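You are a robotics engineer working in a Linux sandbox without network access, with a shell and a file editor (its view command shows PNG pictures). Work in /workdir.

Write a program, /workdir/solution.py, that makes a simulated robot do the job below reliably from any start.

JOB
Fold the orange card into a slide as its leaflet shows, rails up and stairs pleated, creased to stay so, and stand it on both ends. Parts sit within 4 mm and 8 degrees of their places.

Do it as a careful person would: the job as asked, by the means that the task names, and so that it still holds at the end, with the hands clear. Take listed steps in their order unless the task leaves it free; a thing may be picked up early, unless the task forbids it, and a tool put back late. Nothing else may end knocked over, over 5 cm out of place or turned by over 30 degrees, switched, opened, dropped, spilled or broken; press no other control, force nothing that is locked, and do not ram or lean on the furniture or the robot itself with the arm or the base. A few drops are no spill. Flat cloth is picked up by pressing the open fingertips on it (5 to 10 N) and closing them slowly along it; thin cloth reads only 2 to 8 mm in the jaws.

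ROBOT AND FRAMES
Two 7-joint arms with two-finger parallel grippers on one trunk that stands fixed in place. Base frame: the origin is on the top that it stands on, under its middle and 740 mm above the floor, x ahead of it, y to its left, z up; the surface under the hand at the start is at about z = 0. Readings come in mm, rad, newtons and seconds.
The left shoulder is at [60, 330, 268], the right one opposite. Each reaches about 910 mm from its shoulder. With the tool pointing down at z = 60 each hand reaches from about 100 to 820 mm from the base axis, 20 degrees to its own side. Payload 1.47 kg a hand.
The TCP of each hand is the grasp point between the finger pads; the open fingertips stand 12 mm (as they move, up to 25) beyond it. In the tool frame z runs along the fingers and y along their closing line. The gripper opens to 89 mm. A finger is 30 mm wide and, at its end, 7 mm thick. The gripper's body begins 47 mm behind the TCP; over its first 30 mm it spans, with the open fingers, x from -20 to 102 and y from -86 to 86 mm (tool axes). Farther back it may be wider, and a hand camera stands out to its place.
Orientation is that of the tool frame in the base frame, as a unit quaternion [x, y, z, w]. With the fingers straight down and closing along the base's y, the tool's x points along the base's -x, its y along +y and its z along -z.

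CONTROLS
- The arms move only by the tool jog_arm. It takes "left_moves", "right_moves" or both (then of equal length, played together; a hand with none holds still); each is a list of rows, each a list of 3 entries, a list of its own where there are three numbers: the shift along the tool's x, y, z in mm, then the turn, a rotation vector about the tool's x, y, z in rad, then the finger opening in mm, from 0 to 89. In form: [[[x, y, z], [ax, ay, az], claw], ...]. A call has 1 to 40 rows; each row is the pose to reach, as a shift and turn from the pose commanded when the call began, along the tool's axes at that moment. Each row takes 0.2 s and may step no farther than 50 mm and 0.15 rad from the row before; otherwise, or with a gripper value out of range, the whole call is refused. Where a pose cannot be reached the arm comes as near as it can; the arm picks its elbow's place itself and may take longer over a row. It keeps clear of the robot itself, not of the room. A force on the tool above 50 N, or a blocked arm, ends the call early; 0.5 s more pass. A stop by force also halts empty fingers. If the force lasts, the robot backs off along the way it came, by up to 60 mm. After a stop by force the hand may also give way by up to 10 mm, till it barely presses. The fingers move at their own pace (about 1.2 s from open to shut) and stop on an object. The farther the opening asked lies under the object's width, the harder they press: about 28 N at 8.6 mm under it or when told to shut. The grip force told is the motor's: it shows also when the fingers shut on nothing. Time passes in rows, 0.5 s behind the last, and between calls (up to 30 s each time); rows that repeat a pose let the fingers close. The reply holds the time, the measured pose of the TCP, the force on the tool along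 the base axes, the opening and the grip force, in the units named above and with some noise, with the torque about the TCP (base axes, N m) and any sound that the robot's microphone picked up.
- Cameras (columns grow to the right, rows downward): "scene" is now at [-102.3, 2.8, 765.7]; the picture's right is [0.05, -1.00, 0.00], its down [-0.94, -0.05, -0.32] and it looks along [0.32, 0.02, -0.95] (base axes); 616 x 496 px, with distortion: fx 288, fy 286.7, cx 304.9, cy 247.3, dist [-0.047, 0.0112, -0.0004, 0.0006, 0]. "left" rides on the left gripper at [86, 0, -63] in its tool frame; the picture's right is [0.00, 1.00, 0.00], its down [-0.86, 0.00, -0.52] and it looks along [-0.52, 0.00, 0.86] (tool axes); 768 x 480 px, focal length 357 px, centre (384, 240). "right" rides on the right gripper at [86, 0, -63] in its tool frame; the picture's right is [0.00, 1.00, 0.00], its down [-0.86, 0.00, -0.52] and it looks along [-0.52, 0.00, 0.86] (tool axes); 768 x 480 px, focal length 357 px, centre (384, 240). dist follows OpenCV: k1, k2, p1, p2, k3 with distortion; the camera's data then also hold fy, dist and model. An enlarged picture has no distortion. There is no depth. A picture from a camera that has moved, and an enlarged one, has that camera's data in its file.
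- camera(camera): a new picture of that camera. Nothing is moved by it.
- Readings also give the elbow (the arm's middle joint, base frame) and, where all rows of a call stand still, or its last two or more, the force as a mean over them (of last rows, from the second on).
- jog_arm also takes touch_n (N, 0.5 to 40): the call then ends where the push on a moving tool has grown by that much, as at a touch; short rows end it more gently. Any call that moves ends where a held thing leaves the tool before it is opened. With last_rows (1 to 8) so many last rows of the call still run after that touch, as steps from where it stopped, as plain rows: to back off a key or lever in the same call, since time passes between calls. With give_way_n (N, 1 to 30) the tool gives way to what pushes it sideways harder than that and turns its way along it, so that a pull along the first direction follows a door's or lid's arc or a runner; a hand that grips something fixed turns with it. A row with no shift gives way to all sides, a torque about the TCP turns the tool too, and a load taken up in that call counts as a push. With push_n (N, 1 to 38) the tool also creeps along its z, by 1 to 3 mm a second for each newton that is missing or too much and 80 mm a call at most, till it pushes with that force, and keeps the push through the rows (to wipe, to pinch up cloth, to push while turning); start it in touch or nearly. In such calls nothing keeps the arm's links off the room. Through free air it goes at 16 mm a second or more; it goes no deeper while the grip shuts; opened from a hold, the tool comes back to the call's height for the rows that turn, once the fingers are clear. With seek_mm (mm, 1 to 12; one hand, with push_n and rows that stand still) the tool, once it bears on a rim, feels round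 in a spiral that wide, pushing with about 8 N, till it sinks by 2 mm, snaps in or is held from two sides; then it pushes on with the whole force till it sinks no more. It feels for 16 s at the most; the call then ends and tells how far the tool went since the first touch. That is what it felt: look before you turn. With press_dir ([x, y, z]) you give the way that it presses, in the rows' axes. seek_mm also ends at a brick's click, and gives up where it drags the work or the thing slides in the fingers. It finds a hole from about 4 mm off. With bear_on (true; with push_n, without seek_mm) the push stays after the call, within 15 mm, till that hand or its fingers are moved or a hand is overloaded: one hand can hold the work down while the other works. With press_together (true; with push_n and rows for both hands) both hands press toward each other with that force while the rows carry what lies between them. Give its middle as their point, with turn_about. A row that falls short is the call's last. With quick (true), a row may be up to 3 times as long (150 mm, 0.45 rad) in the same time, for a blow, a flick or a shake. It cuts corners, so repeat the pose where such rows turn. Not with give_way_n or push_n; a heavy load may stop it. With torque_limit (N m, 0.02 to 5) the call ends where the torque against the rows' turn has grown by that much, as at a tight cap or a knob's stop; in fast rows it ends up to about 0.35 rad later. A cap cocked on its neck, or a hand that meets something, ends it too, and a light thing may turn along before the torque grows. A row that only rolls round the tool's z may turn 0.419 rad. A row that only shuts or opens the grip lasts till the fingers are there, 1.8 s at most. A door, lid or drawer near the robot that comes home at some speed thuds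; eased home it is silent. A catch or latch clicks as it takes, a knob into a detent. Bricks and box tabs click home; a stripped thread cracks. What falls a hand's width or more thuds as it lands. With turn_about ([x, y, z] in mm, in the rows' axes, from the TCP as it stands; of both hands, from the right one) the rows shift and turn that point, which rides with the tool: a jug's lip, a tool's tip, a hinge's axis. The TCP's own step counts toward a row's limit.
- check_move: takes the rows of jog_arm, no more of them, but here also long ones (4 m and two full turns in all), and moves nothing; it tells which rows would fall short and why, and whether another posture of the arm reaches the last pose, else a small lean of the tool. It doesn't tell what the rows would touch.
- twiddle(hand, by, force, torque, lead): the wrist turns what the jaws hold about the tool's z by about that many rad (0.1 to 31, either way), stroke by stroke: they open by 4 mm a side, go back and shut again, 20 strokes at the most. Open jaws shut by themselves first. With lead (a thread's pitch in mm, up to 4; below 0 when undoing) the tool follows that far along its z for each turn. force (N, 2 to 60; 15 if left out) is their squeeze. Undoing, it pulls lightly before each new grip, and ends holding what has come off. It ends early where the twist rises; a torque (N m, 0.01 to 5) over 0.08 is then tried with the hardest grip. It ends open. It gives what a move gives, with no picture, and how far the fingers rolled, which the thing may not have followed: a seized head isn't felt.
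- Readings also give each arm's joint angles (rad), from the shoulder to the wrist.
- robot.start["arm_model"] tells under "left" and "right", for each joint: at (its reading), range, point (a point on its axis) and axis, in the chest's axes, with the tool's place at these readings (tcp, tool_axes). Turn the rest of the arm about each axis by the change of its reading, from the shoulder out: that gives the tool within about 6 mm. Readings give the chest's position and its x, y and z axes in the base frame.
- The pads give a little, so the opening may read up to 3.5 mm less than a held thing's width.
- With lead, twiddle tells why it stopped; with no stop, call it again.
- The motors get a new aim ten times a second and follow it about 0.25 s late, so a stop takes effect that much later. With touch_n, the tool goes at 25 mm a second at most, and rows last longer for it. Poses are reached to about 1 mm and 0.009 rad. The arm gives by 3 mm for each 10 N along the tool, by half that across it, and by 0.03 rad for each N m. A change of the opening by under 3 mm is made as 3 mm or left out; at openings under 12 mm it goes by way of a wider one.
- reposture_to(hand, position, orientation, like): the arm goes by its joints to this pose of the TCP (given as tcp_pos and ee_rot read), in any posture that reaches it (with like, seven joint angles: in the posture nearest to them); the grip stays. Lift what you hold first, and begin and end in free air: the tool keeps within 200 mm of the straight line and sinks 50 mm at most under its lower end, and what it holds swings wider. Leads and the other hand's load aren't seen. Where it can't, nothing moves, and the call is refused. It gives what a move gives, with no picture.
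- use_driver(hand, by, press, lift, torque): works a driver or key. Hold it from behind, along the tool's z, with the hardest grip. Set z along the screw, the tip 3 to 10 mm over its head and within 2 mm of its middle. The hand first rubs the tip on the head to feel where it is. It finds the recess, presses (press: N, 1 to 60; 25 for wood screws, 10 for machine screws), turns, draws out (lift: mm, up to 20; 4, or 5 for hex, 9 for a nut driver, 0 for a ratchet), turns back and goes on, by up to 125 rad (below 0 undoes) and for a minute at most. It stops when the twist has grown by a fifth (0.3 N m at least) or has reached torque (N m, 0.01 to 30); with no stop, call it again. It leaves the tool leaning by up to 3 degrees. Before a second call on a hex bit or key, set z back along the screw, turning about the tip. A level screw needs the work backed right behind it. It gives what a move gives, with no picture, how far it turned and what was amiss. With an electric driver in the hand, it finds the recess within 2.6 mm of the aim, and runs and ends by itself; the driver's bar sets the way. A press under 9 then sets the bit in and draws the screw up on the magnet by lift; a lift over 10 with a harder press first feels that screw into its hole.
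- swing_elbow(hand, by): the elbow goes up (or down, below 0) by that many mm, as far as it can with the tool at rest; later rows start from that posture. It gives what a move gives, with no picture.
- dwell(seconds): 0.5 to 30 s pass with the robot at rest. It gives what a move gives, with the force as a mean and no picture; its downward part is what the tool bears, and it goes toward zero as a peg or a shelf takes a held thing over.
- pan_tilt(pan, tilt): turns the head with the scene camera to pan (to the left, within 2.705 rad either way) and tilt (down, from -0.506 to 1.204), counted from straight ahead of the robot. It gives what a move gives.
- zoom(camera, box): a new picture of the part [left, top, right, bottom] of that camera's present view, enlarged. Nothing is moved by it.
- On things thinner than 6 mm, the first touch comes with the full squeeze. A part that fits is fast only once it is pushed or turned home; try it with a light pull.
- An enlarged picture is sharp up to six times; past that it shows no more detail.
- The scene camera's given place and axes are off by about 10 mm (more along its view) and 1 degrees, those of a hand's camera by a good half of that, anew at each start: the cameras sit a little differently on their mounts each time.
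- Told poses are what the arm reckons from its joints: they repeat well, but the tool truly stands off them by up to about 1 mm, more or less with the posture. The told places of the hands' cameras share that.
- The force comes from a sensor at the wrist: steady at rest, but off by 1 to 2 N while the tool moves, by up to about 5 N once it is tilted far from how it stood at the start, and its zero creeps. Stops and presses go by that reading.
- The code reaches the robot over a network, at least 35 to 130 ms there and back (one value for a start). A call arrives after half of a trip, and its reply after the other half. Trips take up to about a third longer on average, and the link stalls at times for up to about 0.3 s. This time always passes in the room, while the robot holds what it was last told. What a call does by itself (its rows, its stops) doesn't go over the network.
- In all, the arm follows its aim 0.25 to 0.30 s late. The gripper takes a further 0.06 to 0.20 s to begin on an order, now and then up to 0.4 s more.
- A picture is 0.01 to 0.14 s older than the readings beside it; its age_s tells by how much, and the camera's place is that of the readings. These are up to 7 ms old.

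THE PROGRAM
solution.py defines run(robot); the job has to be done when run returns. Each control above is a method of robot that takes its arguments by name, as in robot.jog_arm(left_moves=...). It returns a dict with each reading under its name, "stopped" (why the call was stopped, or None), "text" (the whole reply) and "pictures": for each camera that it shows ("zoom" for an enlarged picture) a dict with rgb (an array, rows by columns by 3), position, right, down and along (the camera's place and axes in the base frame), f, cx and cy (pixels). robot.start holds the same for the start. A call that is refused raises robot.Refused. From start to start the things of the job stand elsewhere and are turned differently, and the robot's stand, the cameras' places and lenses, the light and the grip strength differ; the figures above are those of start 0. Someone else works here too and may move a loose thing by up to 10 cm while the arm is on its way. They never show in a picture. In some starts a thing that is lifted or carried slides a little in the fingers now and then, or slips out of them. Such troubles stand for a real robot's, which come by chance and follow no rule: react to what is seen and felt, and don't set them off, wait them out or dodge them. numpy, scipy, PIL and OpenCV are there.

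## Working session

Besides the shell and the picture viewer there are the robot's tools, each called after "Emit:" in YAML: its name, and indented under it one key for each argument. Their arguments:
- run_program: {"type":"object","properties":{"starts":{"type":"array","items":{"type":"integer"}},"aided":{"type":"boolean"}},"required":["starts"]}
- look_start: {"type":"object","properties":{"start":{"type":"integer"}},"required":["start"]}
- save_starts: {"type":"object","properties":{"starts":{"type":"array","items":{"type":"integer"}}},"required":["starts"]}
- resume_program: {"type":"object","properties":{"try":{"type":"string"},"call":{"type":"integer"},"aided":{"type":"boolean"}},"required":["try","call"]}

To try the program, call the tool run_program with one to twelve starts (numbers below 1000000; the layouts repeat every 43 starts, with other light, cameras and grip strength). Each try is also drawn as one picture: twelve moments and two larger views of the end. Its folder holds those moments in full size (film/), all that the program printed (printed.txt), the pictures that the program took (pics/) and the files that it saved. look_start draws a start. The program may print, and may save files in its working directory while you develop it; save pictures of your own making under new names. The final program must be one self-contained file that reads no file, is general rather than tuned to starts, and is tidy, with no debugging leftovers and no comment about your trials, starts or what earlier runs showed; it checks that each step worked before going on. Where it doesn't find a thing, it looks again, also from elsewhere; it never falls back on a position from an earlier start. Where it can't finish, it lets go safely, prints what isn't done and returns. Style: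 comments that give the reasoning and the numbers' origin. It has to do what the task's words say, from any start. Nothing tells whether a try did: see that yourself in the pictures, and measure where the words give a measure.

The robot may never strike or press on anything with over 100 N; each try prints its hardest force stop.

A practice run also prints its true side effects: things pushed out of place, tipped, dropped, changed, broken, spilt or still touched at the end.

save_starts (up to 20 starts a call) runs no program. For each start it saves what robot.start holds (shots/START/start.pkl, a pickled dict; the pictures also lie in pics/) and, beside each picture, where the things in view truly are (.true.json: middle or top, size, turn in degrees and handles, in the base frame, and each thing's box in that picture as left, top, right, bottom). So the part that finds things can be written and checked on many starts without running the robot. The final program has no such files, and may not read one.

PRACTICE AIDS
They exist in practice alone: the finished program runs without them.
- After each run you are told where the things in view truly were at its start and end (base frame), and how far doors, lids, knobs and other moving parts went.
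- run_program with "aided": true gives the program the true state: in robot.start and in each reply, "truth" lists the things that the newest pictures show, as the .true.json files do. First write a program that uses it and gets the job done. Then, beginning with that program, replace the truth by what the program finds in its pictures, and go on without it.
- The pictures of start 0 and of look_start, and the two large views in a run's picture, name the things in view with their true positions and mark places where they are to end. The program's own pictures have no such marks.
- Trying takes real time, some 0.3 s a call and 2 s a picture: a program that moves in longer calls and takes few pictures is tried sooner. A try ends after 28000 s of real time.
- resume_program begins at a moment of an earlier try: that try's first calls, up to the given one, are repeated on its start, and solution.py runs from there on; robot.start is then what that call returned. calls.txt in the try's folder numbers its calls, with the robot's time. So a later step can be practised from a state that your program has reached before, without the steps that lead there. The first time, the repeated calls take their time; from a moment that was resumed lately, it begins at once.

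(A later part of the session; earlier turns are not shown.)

Emit:
run_program:
  starts: [86,95,90,105,116,101]

```text
start 86: the program ran to its end; ended at 777 s after 407 calls; force stops 0; side effects: none; picture: runs/076_start86/film.png
truly, at the start (base frame, mm): orange card slide middle [161.0, -23.0, 1.0], turned -69.0 degrees; slide leaflet middle [401.0, 15.0, 133.0], turned -84.0 degrees; orange card slide bottom riser middle [252.0, -255.0, 1.0], turned to -0.0 degrees (shut -94.0, open 0.0); orange card slide lower tread middle [242.0, -229.0, 1.0], turned to -0.0 degrees (shut 94.0, open 0.0); orange card slide middle riser middle [232.0, -203.0, 1.0], turned to -0.0 degrees (shut -94.0, open 0.0); orange card slide upper tread middle [221.0, -177.0, 1.0], turned to -0.0 degrees (shut 94.0, open 0.0); orange card slide far rail middle [191.0, -12.0, 1.0], turned to 0.0 degrees (shut 92.0, open 0.0); orange card slide top riser middle [211.0, -151.0, 1.0], turned to -0.0 degrees (shut -94.0, open 0.0); orange card slide platform middle [198.0, -118.0, 1.0], turned to -0.0 degrees (shut -42.0, open 0.0); orange card slide near rail middle [131.0, -35.0, 1.0], turned to 0.0 degrees (shut 92.0, open 0.0)
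truly, at the end (base frame, mm): orange card slide middle [266.0, -218.0, 46.0], turned 97.0 degrees; water chute middle [438.0, -667.0, 48.0], turned -90.0 degrees; beaded lane line middle [375.0, -675.0, 23.0], turned -90.0 degrees; wooden parts holder middle [410.0, -675.0, 44.0], turned -90.0 degrees
truly, parts that move: orange card slide bottom riser turns from -94 (shut) to 0 (open) degrees: -0 at the start, -140 to 1.5 on the way, -83.4 at the end; orange card slide lower tread turns from 94 (shut) to 0 (open) degrees: -0 at the start, -0.1 to 151.5 on the way, 89.4 at the end; orange card slide middle riser turns from -94 (shut) to 0 (open) degrees: -0 at the start, -140 to 1.8 on the way, -82.4 at the end; orange card slide upper tread turns from 94 (shut) to 0 (open) degrees: -0 at the start, -7.4 to 153.6 on the way, 88.3 at the end; orange card slide far rail turns from 92 (shut) to 0 (open) degrees: 0 at the start, 0 to 143.9 on the way, 85.6 at the end; orange card slide top riser turns from -94 (shut) to 0 (open) degrees: -0 at the start, -139.2 to -0 on the way, -81.3 at the end; orange card slide platform turns from -42 (shut) to 0 (open) degrees: -0 at the start, -85.3 to -0 on the way, -44 at the end; orange card slide near rail turns from 92 (shut) to 0 (open) degrees: 0 at the start, -0.2 to 147.5 on the way, 87.9 at the end
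The slide stands on both ends.

start 95: the program ran to its end; ended at 690 s after 332 calls; force stops 0; side effects: none; picture: runs/076_start95/film.png
truly, at the start (base frame, mm): orange card slide middle [100.0, -115.0, 1.0], turned 73.0 degrees; orange card slide near rail middle [131.0, -123.0, 1.0], turned to 0.0 degrees (shut 92.0, open 0.0); orange card slide top riser middle [141.0, 17.0, 1.0], turned to -0.0 degrees (shut -94.0, open 0.0); orange card slide platform middle [131.0, -17.0, 1.0], turned to -0.0 degrees (shut -42.0, open 0.0); orange card slide upper tread middle [150.0, 44.0, 1.0], turned to -0.0 degrees (shut 94.0, open 0.0); orange card slide middle riser middle [158.0, 70.0, 1.0], turned to -0.0 degrees (shut -94.0, open 0.0); orange card slide lower tread middle [166.0, 97.0, 1.0], turned to -0.0 degrees (shut 94.0, open 0.0); orange card slide bottom riser middle [175.0, 124.0, 1.0], turned to -0.0 degrees (shut -94.0, open 0.0)
truly, at the end (base frame, mm): orange card slide middle [135.0, 69.0, 47.0], turned 83.0 degrees
truly, parts that move: orange card slide near rail turns from 92 (shut) to 0 (open) degrees: 0 at the start, 0 to 148.5 on the way, 88.5 at the end; orange card slide top riser turns from -94 (shut) to 0 (open) degrees: -0 at the start, -139.5 to -0 on the way, -82.3 at the end; orange card slide platform turns from -42 (shut) to 0 (open) degrees: -0 at the start, -84.7 to -0 on the way, -45.8 at the end; orange card slide upper tread turns from 94 (shut) to 0 (open) degrees: -0 at the start, -4.2 to 153.8 on the way, 88.9 at the end; orange card slide middle riser turns from -94 (shut) to 0 (open) degrees: -0 at the start, -140 to 1.1 on the way, -83 at the end; orange card slide lower tread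 turns from 94 (shut) to 0 (open) degrees: -0 at the start, -0.4 to 148.2 on the way, 87.2 at the end; orange card slide bottom riser turns from -94 (shut) to 0 (open) degrees: -0 at the start, -140 to 0.3 on the way, -83.4 at the end; orange card slide far rail turns from 92 (shut) to 0 (open) degrees: 0 at the start, -0.2 to 148.8 on the way, 88.7 at the end
The slide stands on both ends.

start 90: the program ran to its end; ended at 735 s after 344 calls; force stops 0; side effects: none; picture: runs/076_start90/film.png
truly, at the start (base frame, mm): orange card slide middle [221.0, 336.0, 1.0], turned 11.0 degrees; slide leaflet middle [274.0, -44.0, 133.0], turned -133.0 degrees; orange card slide far rail middle [216.0, 368.0, 1.0], turned to 0.0 degrees (shut 92.0, open 0.0)
truly, at the end (base frame, mm): orange card slide middle [345.0, 514.0, 46.0], turned 55.0 degrees; orange card slide platform middle [395.0, 586.0, 88.0], turned to -44.3 degrees (shut -42.0, open 0.0); orange card slide top riser middle [407.0, 603.0, 70.0], turned to -81.9 degrees (shut -94.0, open 0.0); orange card slide upper tread middle [415.0, 614.0, 55.0], turned to 88.3 degrees (shut 94.0, open 0.0); orange card slide near rail middle [363.0, 497.0, 54.0], turned to 87.2 degrees (shut 92.0, open 0.0); orange card slide middle riser middle [423.0, 627.0, 40.0], turned to -82.7 degrees (shut -94.0, open 0.0); orange card slide far rail middle [323.0, 524.0, 54.0], turned to 87.4 degrees (shut 92.0, open 0.0); orange card slide lower tread middle [432.0, 639.0, 27.0], turned to 88.5 degrees (shut 94.0, open 0.0); orange card slide bottom riser middle [441.0, 652.0, 14.0], turned to -83.4 degrees (shut -94.0, open 0.0)
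truly, parts that move: orange card slide far rail turns from 92 (shut) to 0 (open) degrees: 0 at the start, -0.8 to 146.7 on the way, 87.4 at the end; orange card slide middle riser turns from -94 (shut) to 0 (open) degrees: -0 at the start, -140 to 0.8 on the way, -82.7 at the end; orange card slide lower tread turns from 94 (shut) to 0 (open) degrees: -0 at the start, -0.2 to 150.6 on the way, 88.5 at the end; orange card slide upper tread turns from 94 (shut) to 0 (open) degrees: -0 at the start, -7.2 to 153.9 on the way, 88.3 at the end; orange card slide bottom riser turns from -94 (shut) to 0 (open) degrees: -0 at the start, -140 to 0.8 on the way, -83.4 at the end; orange card slide top riser turns from -94 (shut) to 0 (open) degrees: -0 at the start, -139.3 to -0 on the way, -81.9 at the end; orange card slide platform turns from -42 (shut) to 0 (open) degrees: -0 at the start, -85.3 to -0 on the way, -44.3 at the end; orange card slide near rail turns from 92 (shut) to 0 (open) degrees: 0 at the start, -0.2 to 146.4 on the way, 87.2 at the end
The slide stands on both ends.

start 105: the program ran to its end; ended at 730 s after 372 calls; force stops 0; side effects: none; picture: runs/076_start105/film.png
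truly, at the start (base frame, mm): orange card slide middle [54.0, -143.0, 1.0], turned 70.0 degrees
truly, at the end (base frame, mm): orange card slide middle [-111.0, -246.0, 42.0], turned -86.0 degrees
truly, parts that move: orange card slide far rail turns from 92 (shut) to 0 (open) degrees: 0 at the start, -0.4 to 150.1 on the way, 89.5 at the end; orange card slide near rail turns from 92 (shut) to 0 (open) degrees: 0 at the start, 0 to 153.2 on the way, 88.7 at the end; orange card slide platform turns from -42 (shut) to 0 (open) degrees: -0 at the start, -85.1 to -0 on the way, -36.4 at the end; orange card slide top riser turns from -94 (shut) to 0 (open) degrees: -0 at the start, -140 to -0 on the way, -80.1 at the end; orange card slide upper tread turns from 94 (shut) to 0 (open) degrees: -0 at the start, -3.9 to 153.3 on the way, 87.9 at the end; orange card slide middle riser turns from -94 (shut) to 0 (open) degrees: -0 at the start, -140 to 2.8 on the way, -81.2 at the end; orange card slide lower tread turns from 94 (shut) to 0 (open) degrees: -0 at the start, -0.2 to 148 on the way, 87.1 at the end; orange card slide bottom riser turns from -94 (shut) to 0 (open) degrees: -0 at the start, -140 to 1.2 on the way, -83.3 at the end
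The slide stands on both ends.
Not done: the platform is folded by 35 degrees only.

start 116: the program ran to its end; ended at 985 s after 444 calls; force stops 0; side effects: none; picture: runs/076_start116/film.png
truly, at the start (base frame, mm): orange card slide middle [222.0, 311.0, 1.0], turned 52.0 degrees; slide leaflet middle [352.0, 52.0, 133.0], turned -155.0 degrees; orange card slide bottom riser middle [375.0, 509.0, 1.0], turned to -0.0 degrees (shut -94.0, open 0.0); orange card slide lower tread middle [358.0, 487.0, 1.0], turned to -0.0 degrees (shut 94.0, open 0.0); orange card slide middle riser middle [341.0, 465.0, 1.0], turned to -0.0 degrees (shut -94.0, open 0.0); orange card slide upper tread middle [323.0, 443.0, 1.0], turned to -0.0 degrees (shut 94.0, open 0.0); orange card slide top riser middle [306.0, 421.0, 1.0], turned to -0.0 degrees (shut -94.0, open 0.0); orange card slide platform middle [284.0, 392.0, 1.0], turned to -0.0 degrees (shut -42.0, open 0.0); orange card slide near rail middle [248.0, 292.0, 1.0], turned to 0.0 degrees (shut 92.0, open 0.0); orange card slide far rail middle [197.0, 332.0, 1.0], turned to 0.0 degrees (shut 92.0, open 0.0)
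truly, at the end (base frame, mm): orange card slide middle [436.0, 447.0, 25.0], turned -68.0 degrees; orange card slide far rail middle [429.0, 443.0, 50.0], turned to 84.7 degrees (shut 92.0, open 0.0); orange card slide platform middle [486.0, 365.0, 25.0], turned to -46.8 degrees (shut -42.0, open 0.0); orange card slide near rail middle [428.0, 443.0, 1.0], turned to 90.0 degrees (shut 92.0, open 0.0); orange card slide top riser middle [514.0, 369.0, 25.0], turned to -80.1 degrees (shut -94.0, open 0.0); orange card slide upper tread middle [533.0, 374.0, 25.0], turned to 87.3 degrees (shut 94.0, open 0.0); orange card slide middle riser middle [554.0, 379.0, 24.0], turned to -82.3 degrees (shut -94.0, open 0.0)
truly, parts that move: orange card slide bottom riser turns from -94 (shut) to 0 (open) degrees: -0 at the start, -140 to 0.3 on the way, -83.3 at the end; orange card slide lower tread turns from 94 (shut) to 0 (open) degrees: -0 at the start, -0.2 to 149.6 on the way, 88 at the end; orange card slide middle riser turns from -94 (shut) to 0 (open) degrees: -0 at the start, -140 to 0.6 on the way, -82.3 at the end; orange card slide upper tread turns from 94 (shut) to 0 (open) degrees: -0 at the start, -9.4 to 152 on the way, 87.3 at the end; orange card slide top riser turns from -94 (shut) to 0 (open) degrees: -0 at the start, -138 to 0.3 on the way, -80.1 at the end; orange card slide platform turns from -42 (shut) to 0 (open) degrees: -0 at the start, -85.3 to -0 on the way, -46.8 at the end; orange card slide near rail turns from 92 (shut) to 0 (open) degrees: 0 at the start, 0 to 150.3 on the way, 90 at the end; orange card slide far rail turns from 92 (shut) to 0 (open) degrees: 0 at the start, -0.3 to 142.4 on the way, 84.7 at the end
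Trouble: the card is not as it should be in the hand.
Trouble: the right arm finds no clear way.
Trouble: the right arm finds no clear way.
Trouble: the right arm finds no clear way.
Trouble: the right arm finds no clear way.
Not done: the slide does not stand.

start 101: the program ran to its end; ended at 894 s after 483 calls; force stops 0; side effects: none; picture: runs/076_start101/film.png
truly, at the start (base frame, mm): orange card slide middle [110.0, 168.0, 1.0], turned 59.0 degrees; slide leaflet middle [441.0, 122.0, 133.0], turned -79.0 degrees; orange card slide upper tread middle [195.0, 311.0, 1.0], turned to -0.0 degrees (shut 94.0, open 0.0); orange card slide top riser middle [181.0, 287.0, 1.0], turned to -0.0 degrees (shut -94.0, open 0.0); orange card slide platform middle [163.0, 256.0, 1.0], turned to -0.0 degrees (shut -42.0, open 0.0)
truly, at the end (base frame, mm): orange card slide middle [102.0, -196.0, 48.0], turned -13.0 degrees; water chute middle [438.0, -567.0, 48.0], turned -90.0 degrees; beaded lane line middle [375.0, -575.0, 23.0], turned -90.0 degrees; wooden parts holder middle [410.0, -575.0, 44.0], turned -90.0 degrees; slide tower middle [275.0, -580.0, 41.0], turned -90.0 degrees
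truly, parts that move: orange card slide upper tread turns from 94 (shut) to 0 (open) degrees: -0 at the start, -2.8 to 152 on the way, 87.4 at the end; orange card slide top riser turns from -94 (shut) to 0 (open) degrees: -0 at the start, -140 to -0 on the way, -82.9 at the end; orange card slide platform turns from -42 (shut) to 0 (open) degrees: -0 at the start, -85.1 to 0.1 on the way, -46.1 at the end; orange card slide middle riser turns from -94 (shut) to 0 (open) degrees: -0 at the start, -140 to 1.4 on the way, -83.2 at the end; orange card slide bottom riser turns from -94 (shut) to 0 (open) degrees: -0 at the start, -140 to 0.2 on the way, -83.4 at the end; orange card slide lower tread turns from 94 (shut) to 0 (open) degrees: -0 at the start, -0.3 to 148.7 on the way, 87.5 at the end; orange card slide near rail turns from 92 (shut) to 0 (open) degrees: 0 at the start, -0.4 to 148.4 on the way, 88.4 at the end; orange card slide far rail turns from 92 (shut) to 0 (open) degrees: 0 at the start, -0.1 to 149 on the way, 88.8 at the end
The slide stands on both ends.
```

```bash
cd /workdir && cp solution.py dev/solution_076.py && cat src/j_stand.py src/k_job.py
```

```text
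# --------------------------------------------------------------------------------------- standing it up

CLEAR = 32.                                             # the opening with which the fingers draw off the platform
SAG = np.array([3.4, 2.1, 0, .9, 0, 0, 0, 0])           # measured: so the folds open from hanging to standing
FEET = [0, 6], np.outer([0, CUTS[-1]], X)[:, None]      # the two ends: their panels and their places on the flat card


def feet_of(panels):
    return apply(panels[FEET[0]], FEET[1])[:, 0]


def standing(folds):
    """The platform's frame when the slide stands along x with the middle between its ends at the origin."""
    feet = feet_of(panel_frames(folds, PLATFORM))
    span = feet[1] - feet[0]
    return turn(Y, np.arctan2(span[2], span[0])) @ shift(*-feet.mean(0))


def on_its_side(card, up):
    """The anchor's frame when the card lies about the origin with that side (1 for +y, -1 for -y) up."""
    return shift(z=HALF + THICK / 2) @ turn(X, up * np.pi / 2) @ shift(*-card_balls(card.folds, card.anchor)[:, :3].mean(0))


def setting_way(tool):
    back = tool @ shift(z=-70)
    return [shift(z=120) @ tool, tool, back, shift(z=120) @ back]


def setting_postures(rig, hand, rest, grip):
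    """Postures from which the hand can put the card down well inside the table and away from everything, as
    (worth, posture), best first. rest is the anchor's frame about the origin, and grip the tool's in that."""
    card, room = rig.card, rig.room
    spots = rig.random.uniform([-500, -700, -np.pi], [700, 700, np.pi], (20000, 3))
    frames = on_table(*spots.T) @ rest
    tools = frames @ grip
    outline = apply(frames, card_balls(card.folds, card.anchor)[:, :3])
    # The wrist lies 270 mm behind the TCP, and works well from 250 to 680 mm off the shoulder.
    wrist = (tools @ shift(z=-270))[:, :3, 3]
    far = np.linalg.norm(wrist - hand.arm.points[1], axis=-1)
    space = np.min([room.to_things(outline).min(-1), -room.beyond_edge(outline).max(-1) - 40, room.to_things(wrist) - 40,
                    hand_room(room, tools, CLEAR) + 30, far - 250, 680 - far], 0)
    good = np.flatnonzero(space > 2 * MARGIN)
    if not len(good):
        return []
    good = np.resize(good, 2400)
    ways = np.array(setting_way(tools[good]))
    q, miss = hand.arm.solve(ways[0], hand.arm.seeds(len(good), rig.random), 30)
    q, good, ways = q[miss < .5], good[miss < .5], ways[:, miss < .5]
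    worth = rig.worth(hand, q, route(ways, 40), CLEAR) + np.minimum(space[good], 80) / 2 - 2 * abs(q - hand.q).sum(-1)
    return [(worth[i], q[i]) for i in np.argsort(-worth)[:12] if worth[i] > -np.inf]


def standing_postures(rig, hand):
    return setting_postures(rig, hand, standing(rig.card.folds + SAG), side_pinch(PLATFORM_MIDDLE, hand.sign))


def pass_to_setter(rig, stairs):
    """Leaves the slide with the hand that can better stand it, pinched in the middle of the platform: a carried card
    creeps in the fingers by about 1 mm a metre, and they must not get on to a crease."""
    stairs.hand_over(PLATFORM_MIDDLE)
    holder, folder = (best_worth(standing_postures(rig, hand)) for hand in (stairs.holder, stairs.folder))
    if folder > holder + 10:
        stairs.hand_over(PLATFORM_MIDDLE)
    rig.park(stairs.folder)


def lower(rig, hand, tool):
    """Lowers the slide to about that pose, till its stairs are seen to bear their share.

    A crease that opens does not close again. Each mm too low opens the top riser by 0.8 degrees, and each mm that the
    slide drops from the fingers by half of that. The stairs' foot tells the height far better than the table does."""
    def foot(folds):
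        return feet_of(tool @ hanging.frame @ panel_frames(folds, PLATFORM))[1, 2]

    hanging = rig.card
    for z in np.arange(2, -4.1, -.75):
        rig.go(hand, shift(z=z) @ tool, mm=1.5)
        seen = hanging.fitted([rig.view(hand.side)], np.zeros(6), 3 * SAG, reach=6)
        if foot(seen.folds) > foot(hanging.folds + SAG) - .8:       # the arm moves in steps of about 1 mm
            return


def release(rig):
    """Opens the holding fingers, gently at first, and draws them off the card."""
    card, hand = rig.card, rig.card.holder
    rig.card = Card(hand.at @ card.frame, card.folds, card.anchor)
    rig.grip(hand, 6)
    rig.grip(hand, CLEAR)
    rig.go(hand, hand.aim @ shift(z=-70), mm=6)


def stand(rig):
    """Carries the slide level, as tilting opens its creases, and stands it on the table."""
    hand = rig.card.holder
    rig.travel(hand, [q for _, q in standing_postures(rig, hand)], level=True)
    spot = hand.aim @ rig.card.frame
    spot = on_table(*(spot @ inv(standing(rig.card.folds + SAG)))[:2, 3], heading(spot))
    for height in (20, 8):
        card = inspect(rig, [rig.view(hand.side)], 2., 2. * ACROSS, [0, 1]).learn()
        tool = spot @ standing(card.folds + SAG) @ inv(card.frame)
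        rig.go(hand, shift(z=height) @ tool, mm=15)
    lower(rig, hand, tool)
    rig.card.folds += SAG
    release(rig)
    card = rig.card.fitted([rig.view(hand.side)], [3, 3, 3, .03, .03, .03], 4. * ACROSS, reach=15)
    rig.go(hand, shift(z=120) @ hand.aim)
    rig.park(hand)
    panels = card.panels()
    if card.match < FOUND or abs(feet_of(panels)[:, 2]).max() > 6 or abs(panels[PLATFORM][2, 1]) > .1:
        raise Trouble('the slide does not stand on both ends')
    rig.card = card


# ---------------------------------------------------------------------------------------- the whole job

def pick_up(rig):
    """Finds the fallen slide, on either side, on its ends or upside down on its rails, and takes it by its platform.

    Each hand takes the side of the card that it works on. Close to the table it has to come in at a slant."""
    def way(hand, slant):
        grip = turn(Z, slant, (PLATFORM_MIDDLE, hand.sign * (HALF - DEEP / 2), 0)) @ side_pinch(PLATFORM_MIDDLE, hand.sign)
        return setting_way(rig.card.panels()[PLATFORM] @ grip)[::-1]

    def worth(choice):
        return best_worth(rig.postures(choice[0], way(*choice), JAWS, 120)) - 40 * abs(choice[1])

    card = rig.card = Card(NOWHERE, rig.card.folds, PLATFORM)
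    upside_down = shift(-CUTS[1] * 3 / 4, 0, RAIL) @ turn(X, np.pi) @ panel_frames(card.folds)[PLATFORM]
    rests = on_its_side(card, 1), on_its_side(card, -1), standing(card.folds), upside_down
    sway, bend = [5, 5, 5, .03, .03, .03], 2. * ACROSS
    locate(rig, [Card(rest, card.folds, PLATFORM) for rest in rests], sway, bend)
    # At a slant of 0.5 rad the fingers just fit between the platform's creases.
    hand, slant = max(itertools.product(rig.hands, (0, .5, -.5)), key=worth)
    rig.reach(hand, way(hand, slant), JAWS)
    views = []
    for step in (0, 1):
        rig.go(hand, way(hand, slant)[step])
        views.append(rig.view(hand.side))
        card = rig.card.fitted(views, sway, bend, reach=15)
        if card.match < FOUND:
            raise Trouble('the fallen card is not where it was seen')
        rig.card = card
    _, before, pinch, lifted = way(hand, slant)
    rig.take_hold(hand, before, pinch, JAWS)
    rig.card = Card(inv(pinch) @ card.frame, card.folds, PLATFORM, hand)
    rig.go(hand, lifted, mm=15)


def carry_on(rig):
    """Takes the job from wherever it stands to its end."""
    if not rig.card.holder:
        (pick_up if len(bent(rig.card)) else fetch)(rig)
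    if rig.card.anchor == CHUTE:
        chute = Chute(rig)
        chute.raise_rails()
        chute.bend_platform()
    stairs = Stairs(rig)
    stairs.pleat_all()
    pass_to_setter(rig, stairs)
    stand(rig)


def back_off(rig):
    """After a trouble, notes whether the card is still held, and draws the free fingers away from it."""
    rig.settle()
    card = rig.card
    balls = moved(card.panels()[card.anchor], card_balls(card.folds, card.anchor))
    if card.holder and not rig.holds(card.holder):
        rig.card = Card(NOWHERE, card.folds)
    for hand in rig.hands:
        if hand is not rig.card.holder:
            rig.grip(hand, max(hand.gap, JAWS))
            fingers = moved(hand.at, hand_balls(hand.gap)[:FINGER_BALLS])
            if hand is not card.holder and ball_gaps(fingers[:, :3], fingers[:, 3], balls[:, :3], balls[:, 3]) < 2 * MARGIN:
                rig.go(hand, hand.aim @ shift(z=-70), mm=10)


def lay_down(rig):
    """Lays the held card on its side on a free spot. A hand that holds the chute's foot lies level, and stays 40 mm up."""
    card, hand = rig.card, rig.card.holder
    grip = inv(card.frame)
    up = np.sign(grip[1, 0] - grip[1, 2])           # the camera or the wrist is to be on top
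    rest = shift(z=2 if card.anchor == PLATFORM else 40) @ on_its_side(card, up)
    rig.park(rig.other(hand))
    rig.travel(hand, [q for _, q in setting_postures(rig, hand, rest, grip)])
    rig.go(hand, shift(z=-120) @ hand.aim, mm=15)
    release(rig)
    rig.go(hand, shift(z=120) @ hand.aim)


def run(robot):
    rig, trouble = Rig(robot), None
    for _ in range(5):
        try:
            if trouble:
                back_off(rig)
            carry_on(rig)
            print('The slide stands on both ends.')
            break
        except (Trouble, robot.Refused) as new:
            print(f'Trouble: {(trouble := new)}.')
    else:
        with suppress(Trouble, robot.Refused):
            back_off(rig)
            if rig.card.holder:
                lay_down(rig)
            for hand in rig.hands if rig.room else []:
                rig.park(hand)
        print('Not done: the slide does not stand' + (', and a hand still holds the card.' if rig.card.holder else '.'))
    for fold in unmade(rig.card):
        print(f'Not done: the {FOLD_NAMES[fold]} is folded by {abs(rig.card.folds[fold]):.0f} degrees only.')
```

View /workdir/runs/076_start116/film.png

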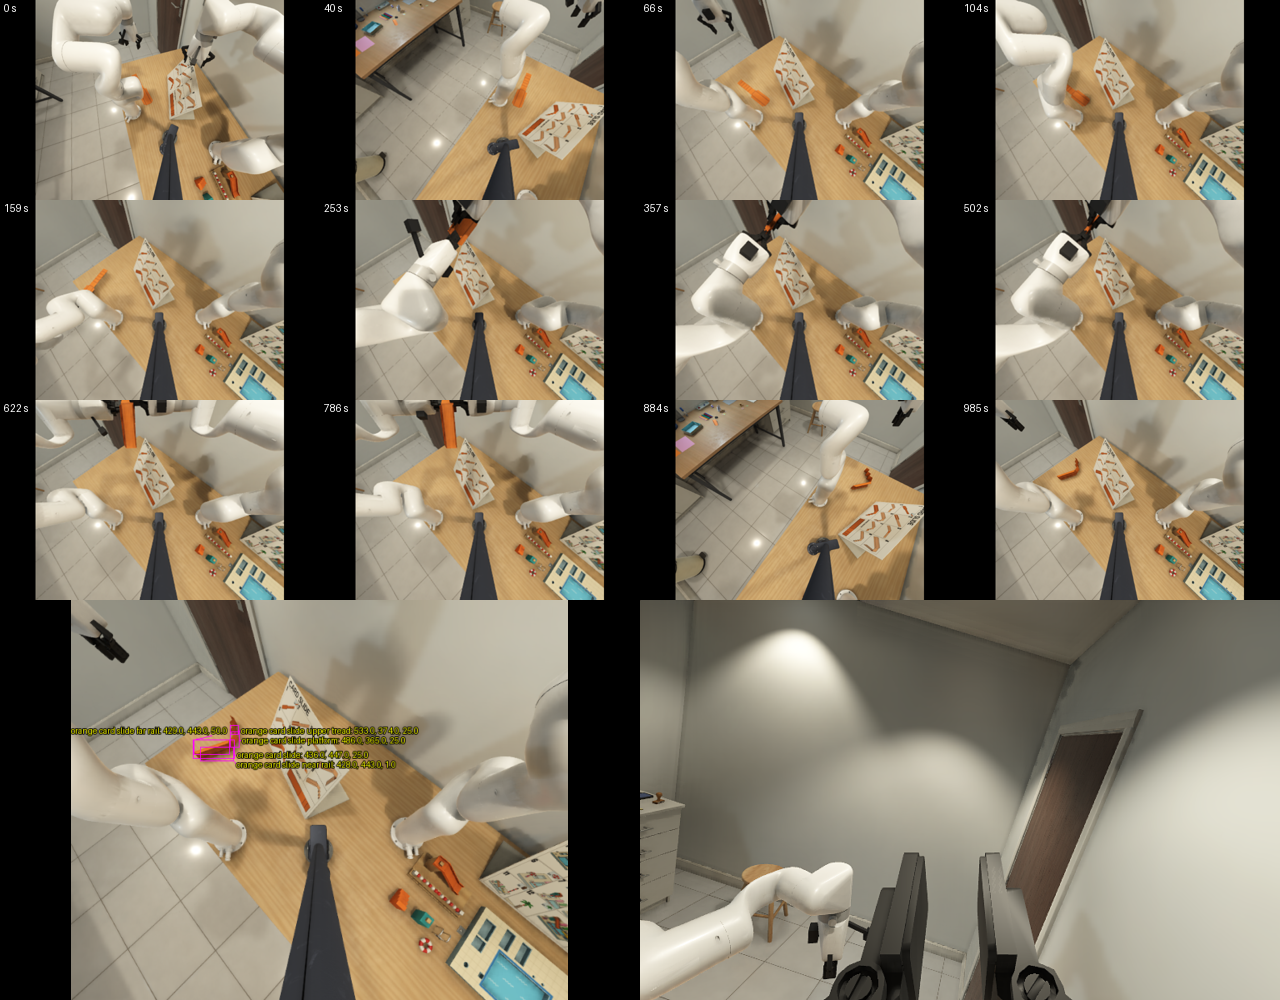

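```bash
cd /workdir && ls runs/076_start116 runs/076_start116/pics | head -100 | tr '\n' ' '; echo; sed -n 375,425p runs/076_start116/calls.txt | cut -c1-200
```

```text
runs/076_start116: calls.txt film film.png pics printed.txt solution.py  runs/076_start116/pics: 000_left.json 000_left.png 000_right.json 000_right.png 000_scene.json 000_scene.png 004_scene.json 004_scene.png 006_scene.json 006_scene.png 008_scene.json 008_scene.png 030_scene.json 030_scene.png 032_scene.json 032_scene.png 034_scene.json 034_scene.png 035_scene.json 035_scene.png 044_left.json 044_left.png 048_left.json 048_left.png 052_left.json 052_left.png 055_scene.json 055_scene.png 056_scene.json 056_scene.png 063_right.json 063_right.png 068_scene.json 068_scene.png 081_left.json 081_left.png 083_left.json 083_left.png 095_left.json 095_left.png 106_scene.json 106_scene.png 141_right.json 141_right.png 144_right.json 144_right.png 148_right.json 148_right.png 151_right.json 151_right.png 155_right.json 155_right.png 173_right.json 173_right.png 185_right.json 185_right.png 189_right.json 189_right.png 192_right.json 192_right.png 210_right.json 210_right.png 222_right.json 222_right.png 225_right.json 225_right.png 228_right.json 228_right.png 241_right.json 241_right.png 253_right.json 253_right.png 256_right.json 256_right.png 259_right.json 259_right.png 272_right.json 272_right.png 283_right.json 283_right.png 286_right.json 286_right.png 289_right.json 289_right.png 318_left.json 318_left.png 319_right.json 319_right.png 329_left.json 329_left.png 330_right.json 
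375 856.5 s reposture_to
376 857.8 s reposture_to
377 860.7 s reposture_to
378 862.2 s reposture_to
379 864.3 s reposture_to
380 864.4 s camera
381 867.7 s jog_arm
382 867.8 s camera
383 870.1 s dwell
384 871.5 s jog_arm
385 873.5 s jog_arm
386 875.6 s reposture_to
387 876.8 s reposture_to
388 878.9 s reposture_to
389 880.2 s reposture_to
390 881.4 s reposture_to
391 883.4 s pan_tilt
392 883.5 s camera
393 886.5 s pan_tilt
394 886.6 s camera
395 888.6 s pan_tilt
396 888.7 s camera
397 906.4 s reposture_to
398 908.6 s reposture_to
399 910.0 s reposture_to
400 911.0 s jog_arm
401 912.1 s jog_arm
402 912.1 s camera
403 914.1 s jog_arm
404 914.2 s camera
405 915.4 s jog_arm
406 918.2 s jog_arm
407 919.9 s jog_arm
408 922.5 s jog_arm
409 925.5 s reposture_to
410 927.5 s reposture_to
411 929.8 s reposture_to
412 931.2 s reposture_to
413 934.0 s reposture_to
414 935.0 s jog_arm
415 936.2 s jog_arm
416 937.8 s dwell
417 939.0 s jog_arm
418 941.4 s jog_arm
419 942.6 s jog_arm
420 944.2 s dwell
421 945.4 s jog_arm
422 948.4 s jog_arm
423 949.7 s jog_arm
424 951.2 s dwell
425 952.5 s jog_arm
```

```bash
cd /workdir && cat src/f_rig.py
```

```text
# ----------------------------------------------------------------------------------------------- moving

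NOWHERE = shift(z=-5000)        # the frame of a card that is yet to be found


class Hand:
    def __init__(self, start, side):
        self.side, self.sign, self.arm = side, 1 if side == 'left' else -1, Arm(start, side)
        self.parked = np.full(7, np.inf)

    def read(self, reply):
        key = self.side + '_'
        self.at = pose(Rotation.from_quat(reply[key + 'ee_rot']).as_matrix(), reply[key + 'tcp_pos'])
        self.q = np.array(reply[key + 'joint angles'])
        self.force = np.array(reply[key + 'ft_force'])
        self.opening = reply[key + 'finger_gap']

    def balls(self):
        return np.column_stack(self.arm.balls(self.q, hand_balls(self.opening)))


def best_worth(postures):
    return postures[0][0] if postures else -np.inf


class Rig:
    """The robot's controls in terms of poses, with ways that keep clear of the room."""

    def __init__(self, robot):
        self.robot, self.room, self.card = robot, None, Card(NOWHERE)
        self.hands = [Hand(robot.start, side) for side in SIDES]
        # The errors of the cameras' told places are those of the robot's description.
        self.cameras = {'scene': Camera(12, 1.), 'left': Camera(6, .6), 'right': Camera(6, .6)}
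        self.cameras['scene'].wood = commonest(warmth(robot.start['pictures']['scene']['rgb']), .34, .95)
        self.random = np.random.default_rng(0)
        self.note(robot.start)
        for hand in self.hands:
            hand.aim, hand.gap = hand.at, min(89., hand.opening)

    def other(self, hand):
        return self.hands[hand is self.hands[0]]

    def load(self, holder):
        """Balls of the card if that hand holds it, in its tool's frame; with None, if it is on the table."""
        if self.card.holder is not holder:
            return np.zeros((0, 4))
        return moved(self.card.frame, card_balls(self.card.folds, self.card.anchor))

    def note(self, reply):
        for hand in self.hands:
            hand.read(reply)
            if reply.get('stopped'):        # after a stop both arms go on from where they are
                hand.aim = hand.at
        return (reply.get('stopped') or '').split('\n')[0]

    def play(self, hand, poses, gap=None, **options):
        """Plays one row a pose. Gives why it was stopped, or ''."""
        hand.gap = hand.gap if gap is None else float(gap)
        for first in range(0, len(poses), 40):
            batch = poses[first:first + 40]
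            steps = [inv(hand.aim) @ goal for goal in batch]
            rows = [[step[:3, 3].tolist(), rotvec(step).tolist(), hand.gap] for step in steps]
            hand.aim = batch[-1]
            stopped = self.note(self.robot.jog_arm(**{hand.side + '_moves': rows}, **options))
            if stopped:
                return stopped
        return ''

    def go(self, hand, *poses, mm=30., rad=.12, gap=None):
        """Goes straight through the poses and makes sure that the hand got there."""
        stopped = self.play(hand, route([hand.aim, *poses], mm, rad) + [poses[-1]], gap)
        far, wide = apart(hand.at, poses[-1])
        if stopped:
            raise Trouble(f'the {hand.side} hand was stopped: {stopped}')
        if far > 5 or wide > .05:
            hand.aim = hand.at
            raise NoWay(f'the {hand.side} hand fell short by {far:.0f} mm and {wide:.2f} rad')

    def follow(self, hand, poses):
        """Plays the poses against whatever the card sets against them."""
        stopped = self.play(hand, poses + poses[-1:])
        if stopped:
            raise Trouble(f'the {hand.side} hand was stopped: {stopped}')

    def grip(self, hand, gap):
        # A row that only works the fingers lasts till they are there; the second lets them settle.
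        self.play(hand, [hand.aim] * 2, gap)

    def pinch(self, hand):
        self.grip(hand, 0)
        return self.holds(hand)

    def take_hold(self, hand, before, pinch, gap, mm=12.):
        self.go(hand, before, gap=gap)
        self.go(hand, pinch, mm=mm)
        if not self.pinch(hand):
            self.go(hand, before, gap=gap)
            raise Missed(f'the {hand.side} fingers missed the card')

    @staticmethod
    def holds(hand):
        """The opening reads 2 mm on the card and 0 on nothing."""
        return 1 < hand.opening < 4

    def wait(self, seconds):
        self.note(self.robot.dwell(seconds=seconds))

    def settle(self):
        """With both hands free of each other, takes their measured poses as the base of the next rows."""
        self.wait(.5)
        for hand in self.hands:
            hand.aim = hand.at

    def view(self, name):
        picture = self.robot.camera(camera=name)['pictures'][name]
        balls = np.vstack([STAND_BALLS] + [hand.balls() for hand in self.hands])
        return View(picture, self.cameras[name], balls, {hand: hand.at for hand in self.hands})

    def clearance(self, hand, q, gap, working=False):
        """The least distance of arm, hand and load from room and robot in each posture of q.

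        At work, the hand is meant to come close to the table, the card and the other hand."""
        own = hand_balls(gap)
        centres, radii = hand.arm.balls(q, np.vstack([own, self.load(hand)]))
        links, mate = len(LINK_BALLS), self.other(hand)
        solid = np.r_[UPPER_ARM:links, links + FINGER_BALLS:links + len(own)] if working else np.r_[UPPER_ARM:len(radii)]
        others = mate.balls()[:links] if working else np.vstack([mate.balls(), moved(mate.at, self.load(mate)), self.load(None)])
        return np.min([(self.room.to_things(centres[..., SHOULDER:, :]) - radii[SHOULDER:]).min(-1),
                       (self.room.to_table(centres[..., solid, :]) - radii[solid]).min(-1),
                       ball_gaps(centres[..., WRIST:, :], radii[WRIST:], centres[..., :UPPER_ARM, :], radii[:UPPER_ARM]),
                       ball_gaps(centres, radii, others[:, :3], others[:, 3])], 0)

    def postures(self, hand, poses, gap, seeds=40, like=None):
        """Postures at the first pose from which the hand can jog through the rest, as (worth, posture), best first."""
        arm = hand.arm
        q = np.vstack([hand.q if like is None else like, arm.seeds(seeds, self.random)])
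        q, miss = arm.solve(poses[0], q, 30)
        q = q[miss < .5]
        worth = self.worth(hand, q, [poses[0]] + route(poses, 40, .15), gap) - 1.5 * abs(q - hand.q).sum(-1)
        return [(worth[i], q[i]) for i in np.argsort(-worth) if worth[i] > -np.inf]

    def worth(self, hand, q, path, gap):
        """How well the hand can jog along path from each of the postures; minus infinity where it cannot."""
        ways, room = hand.arm.track(q, path)
        clear = np.zeros(len(q))
        clear[room > 0] = self.clearance(hand, ways[:, room > 0], gap, working=True).min(0)
        # Clearance counts up to 40 mm and the joints' room up to 0.3 rad.
        return np.where(clear > MARGIN / 2, np.minimum(clear, 40) + 60 * np.minimum(room, .3), -np.inf)

    def leaning(self, hand, q):
        """The turn that would set the held card level, in each posture."""
        normal = (hand.arm.tool(q) @ self.card.frame)[..., :3, 2]
        return unit(np.cross(normal, Z) + 1e-9) * np.arccos(np.clip(normal[..., 2:], -1, 1))

    def joint_way(self, hand, goal, level):
        """Postures that lead to goal on straight lines of the joints, clear of everything; None if none are found.

        Trees of such lines grow from both ends towards random postures till they meet. With level, the held card
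        keeps within 25 degrees of it."""
        at_ends = self.clearance(hand, np.array([hand.q, goal]), hand.gap)
        if at_ends[1] < 0:
            return None
        needed = min(2 * MARGIN, at_ends.min() - 2)

        def free(a, b):
            a, b = np.broadcast_arrays(a, b)
            good = np.ones(len(a), bool)
            # A coarse pass weeds out most lines cheaply; the fine one looks every 0.04 rad.
            for count in (5, int(abs(b - a).max(initial=0) / .04) + 2):
                if good.any():
                    q = a[good] + np.linspace(0, 1, count)[:, None, None] * (b - a)[good]
                    steady = np.linalg.norm(self.leaning(hand, q), axis=-1).max(0) < np.radians(25) if level else True
                    good[good] = steady & (self.clearance(hand, q, hand.gap).min(0) > needed)
            return good

        def nearest(tree, postures):
            return np.linalg.norm(np.array([way[-1] for way in tree]) - postures[:, None], axis=-1).argmin(1)

        def straightened(way):
            ahead = np.flatnonzero(free(way[0], np.array(way[1:])) | (np.arange(len(way) - 1) == 0))[-1] + 1
            return [way[ahead]] + (straightened(way[ahead:]) if ahead < len(way) - 1 else [])

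        trees, new = ([[hand.q]], [[goal]]), [[goal]]
        for count in range(60):
            tree = trees[count % 2]
            ends = np.array([way[-1] for way in new]).reshape(-1, 7)
            mates = [tree[i] for i in nearest(tree, ends)]
            for i in np.flatnonzero(free(ends, np.array([way[-1] for way in mates]).reshape(-1, 7)))[:1]:
                return straightened((mates[i] + new[i][::-1])[::-1 if count % 2 else 1])
            targets = hand.arm.seeds(100, self.random)
            stems = [tree[i] for i in nearest(tree, targets)]
            starts = np.array([way[-1] for way in stems])
            ends = starts + unit(targets - starts) * self.random.uniform(.1, 1., (len(stems), 1))
            if level:
                tools = hand.arm.tool(ends)
                tools[:, :3, :3] = Rotation.from_rotvec(self.leaning(hand, ends)).as_matrix() @ tools[:, :3, :3]
                ends = np.clip(hand.arm.solve(tools, ends, 2)[0], hand.arm.low + JOINT_ROOM, hand.arm.high - JOINT_ROOM)
            new = [stems[i] + [ends[i]] for i in np.flatnonzero(free(starts, ends))]
            tree += new
        return None

    def travel(self, hand, goals, level=False):
        """Takes the arm by its joints to the first of the postures to which there is a way."""
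        for goal in goals:
            way = self.joint_way(hand, goal, level)
            if way is None:
                continue
            try:
                for a, b in zip([hand.q] + way, way):
                    # In pieces of 0.6 rad the tool keeps near a straight line, so reposture_to makes no way of its own.
                    for q in np.linspace(a, b, int(np.ceil(abs(b - a).max() / .6 - .01)) + 1)[1:]:
                        self.repose(hand, q)
                return
            except self.robot.Refused:
                continue
        raise NoWay(f'the {hand.side} arm finds no clear way')

    def repose(self, hand, q, halvings=3):
        goal = hand.arm.tool(q)
        try:
            stopped = self.note(self.robot.reposture_to(
                hand=hand.side, position=goal[:3, 3].tolist(), like=q.tolist(),
                orientation=Rotation.from_matrix(goal[:3, :3]).as_quat().tolist()))
        except self.robot.Refused:
            # Where two joints' axes are nearly in line it finds only short ways.
            if not halvings:
                raise
            for part in ((hand.q + q) / 2, q):
                self.repose(hand, part, halvings - 1)
            return
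        if stopped:
            raise Trouble(f'the {hand.side} arm was stopped on its way: {stopped}')
        hand.aim = goal

    def reach(self, hand, poses, gap, like=None):
        """Brings the hand to the first pose, in a posture from which it can jog through the rest."""
        if gap != hand.gap:
            self.grip(hand, gap)
        options = self.postures(hand, poses, gap, 120, like)
        self.travel(hand, [q for _, q in options[:6]])
        self.go(hand, poses[0])

    def park(self, hand):
        """Stands the upper arm upright, with the shoulder's bulge turned outward and the hand hanging some 400 mm out
        and up: clear of the table, of the head's view and of the other arm's way. Next to a wall the forearm is raised."""
        if abs(hand.q - hand.parked).max() < .1:
            return
        bulge, outward, raised = np.transpose(list(itertools.product((2.6, -2.6), np.radians(np.arange(-55, 150, 20)), (0, 1))))
        q = [0, .15, 0, 1.55, 0, 1.6, np.clip(hand.q[6], -2.5, 2.5)] + np.outer(raised, [0, 0, 0, -.85, 0, -.9, 0])
        q[:, :3:2] = hand.sign * np.sign(hand.arm.axes[0, 2]) * np.c_[bulge, wrap(outward - bulge)]
        clear = np.where(hand.arm.room(q).min(-1) > 0, self.clearance(hand, q, hand.gap), 0)
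        worth = np.minimum(clear, 60) - np.where(raised, 4 + abs(outward - .45), 5 * abs(outward - .45)) + bulge
        self.travel(hand, [q[i] for i in np.argsort(-worth) if clear[i] > MARGIN][:6])
        hand.parked = hand.q
```

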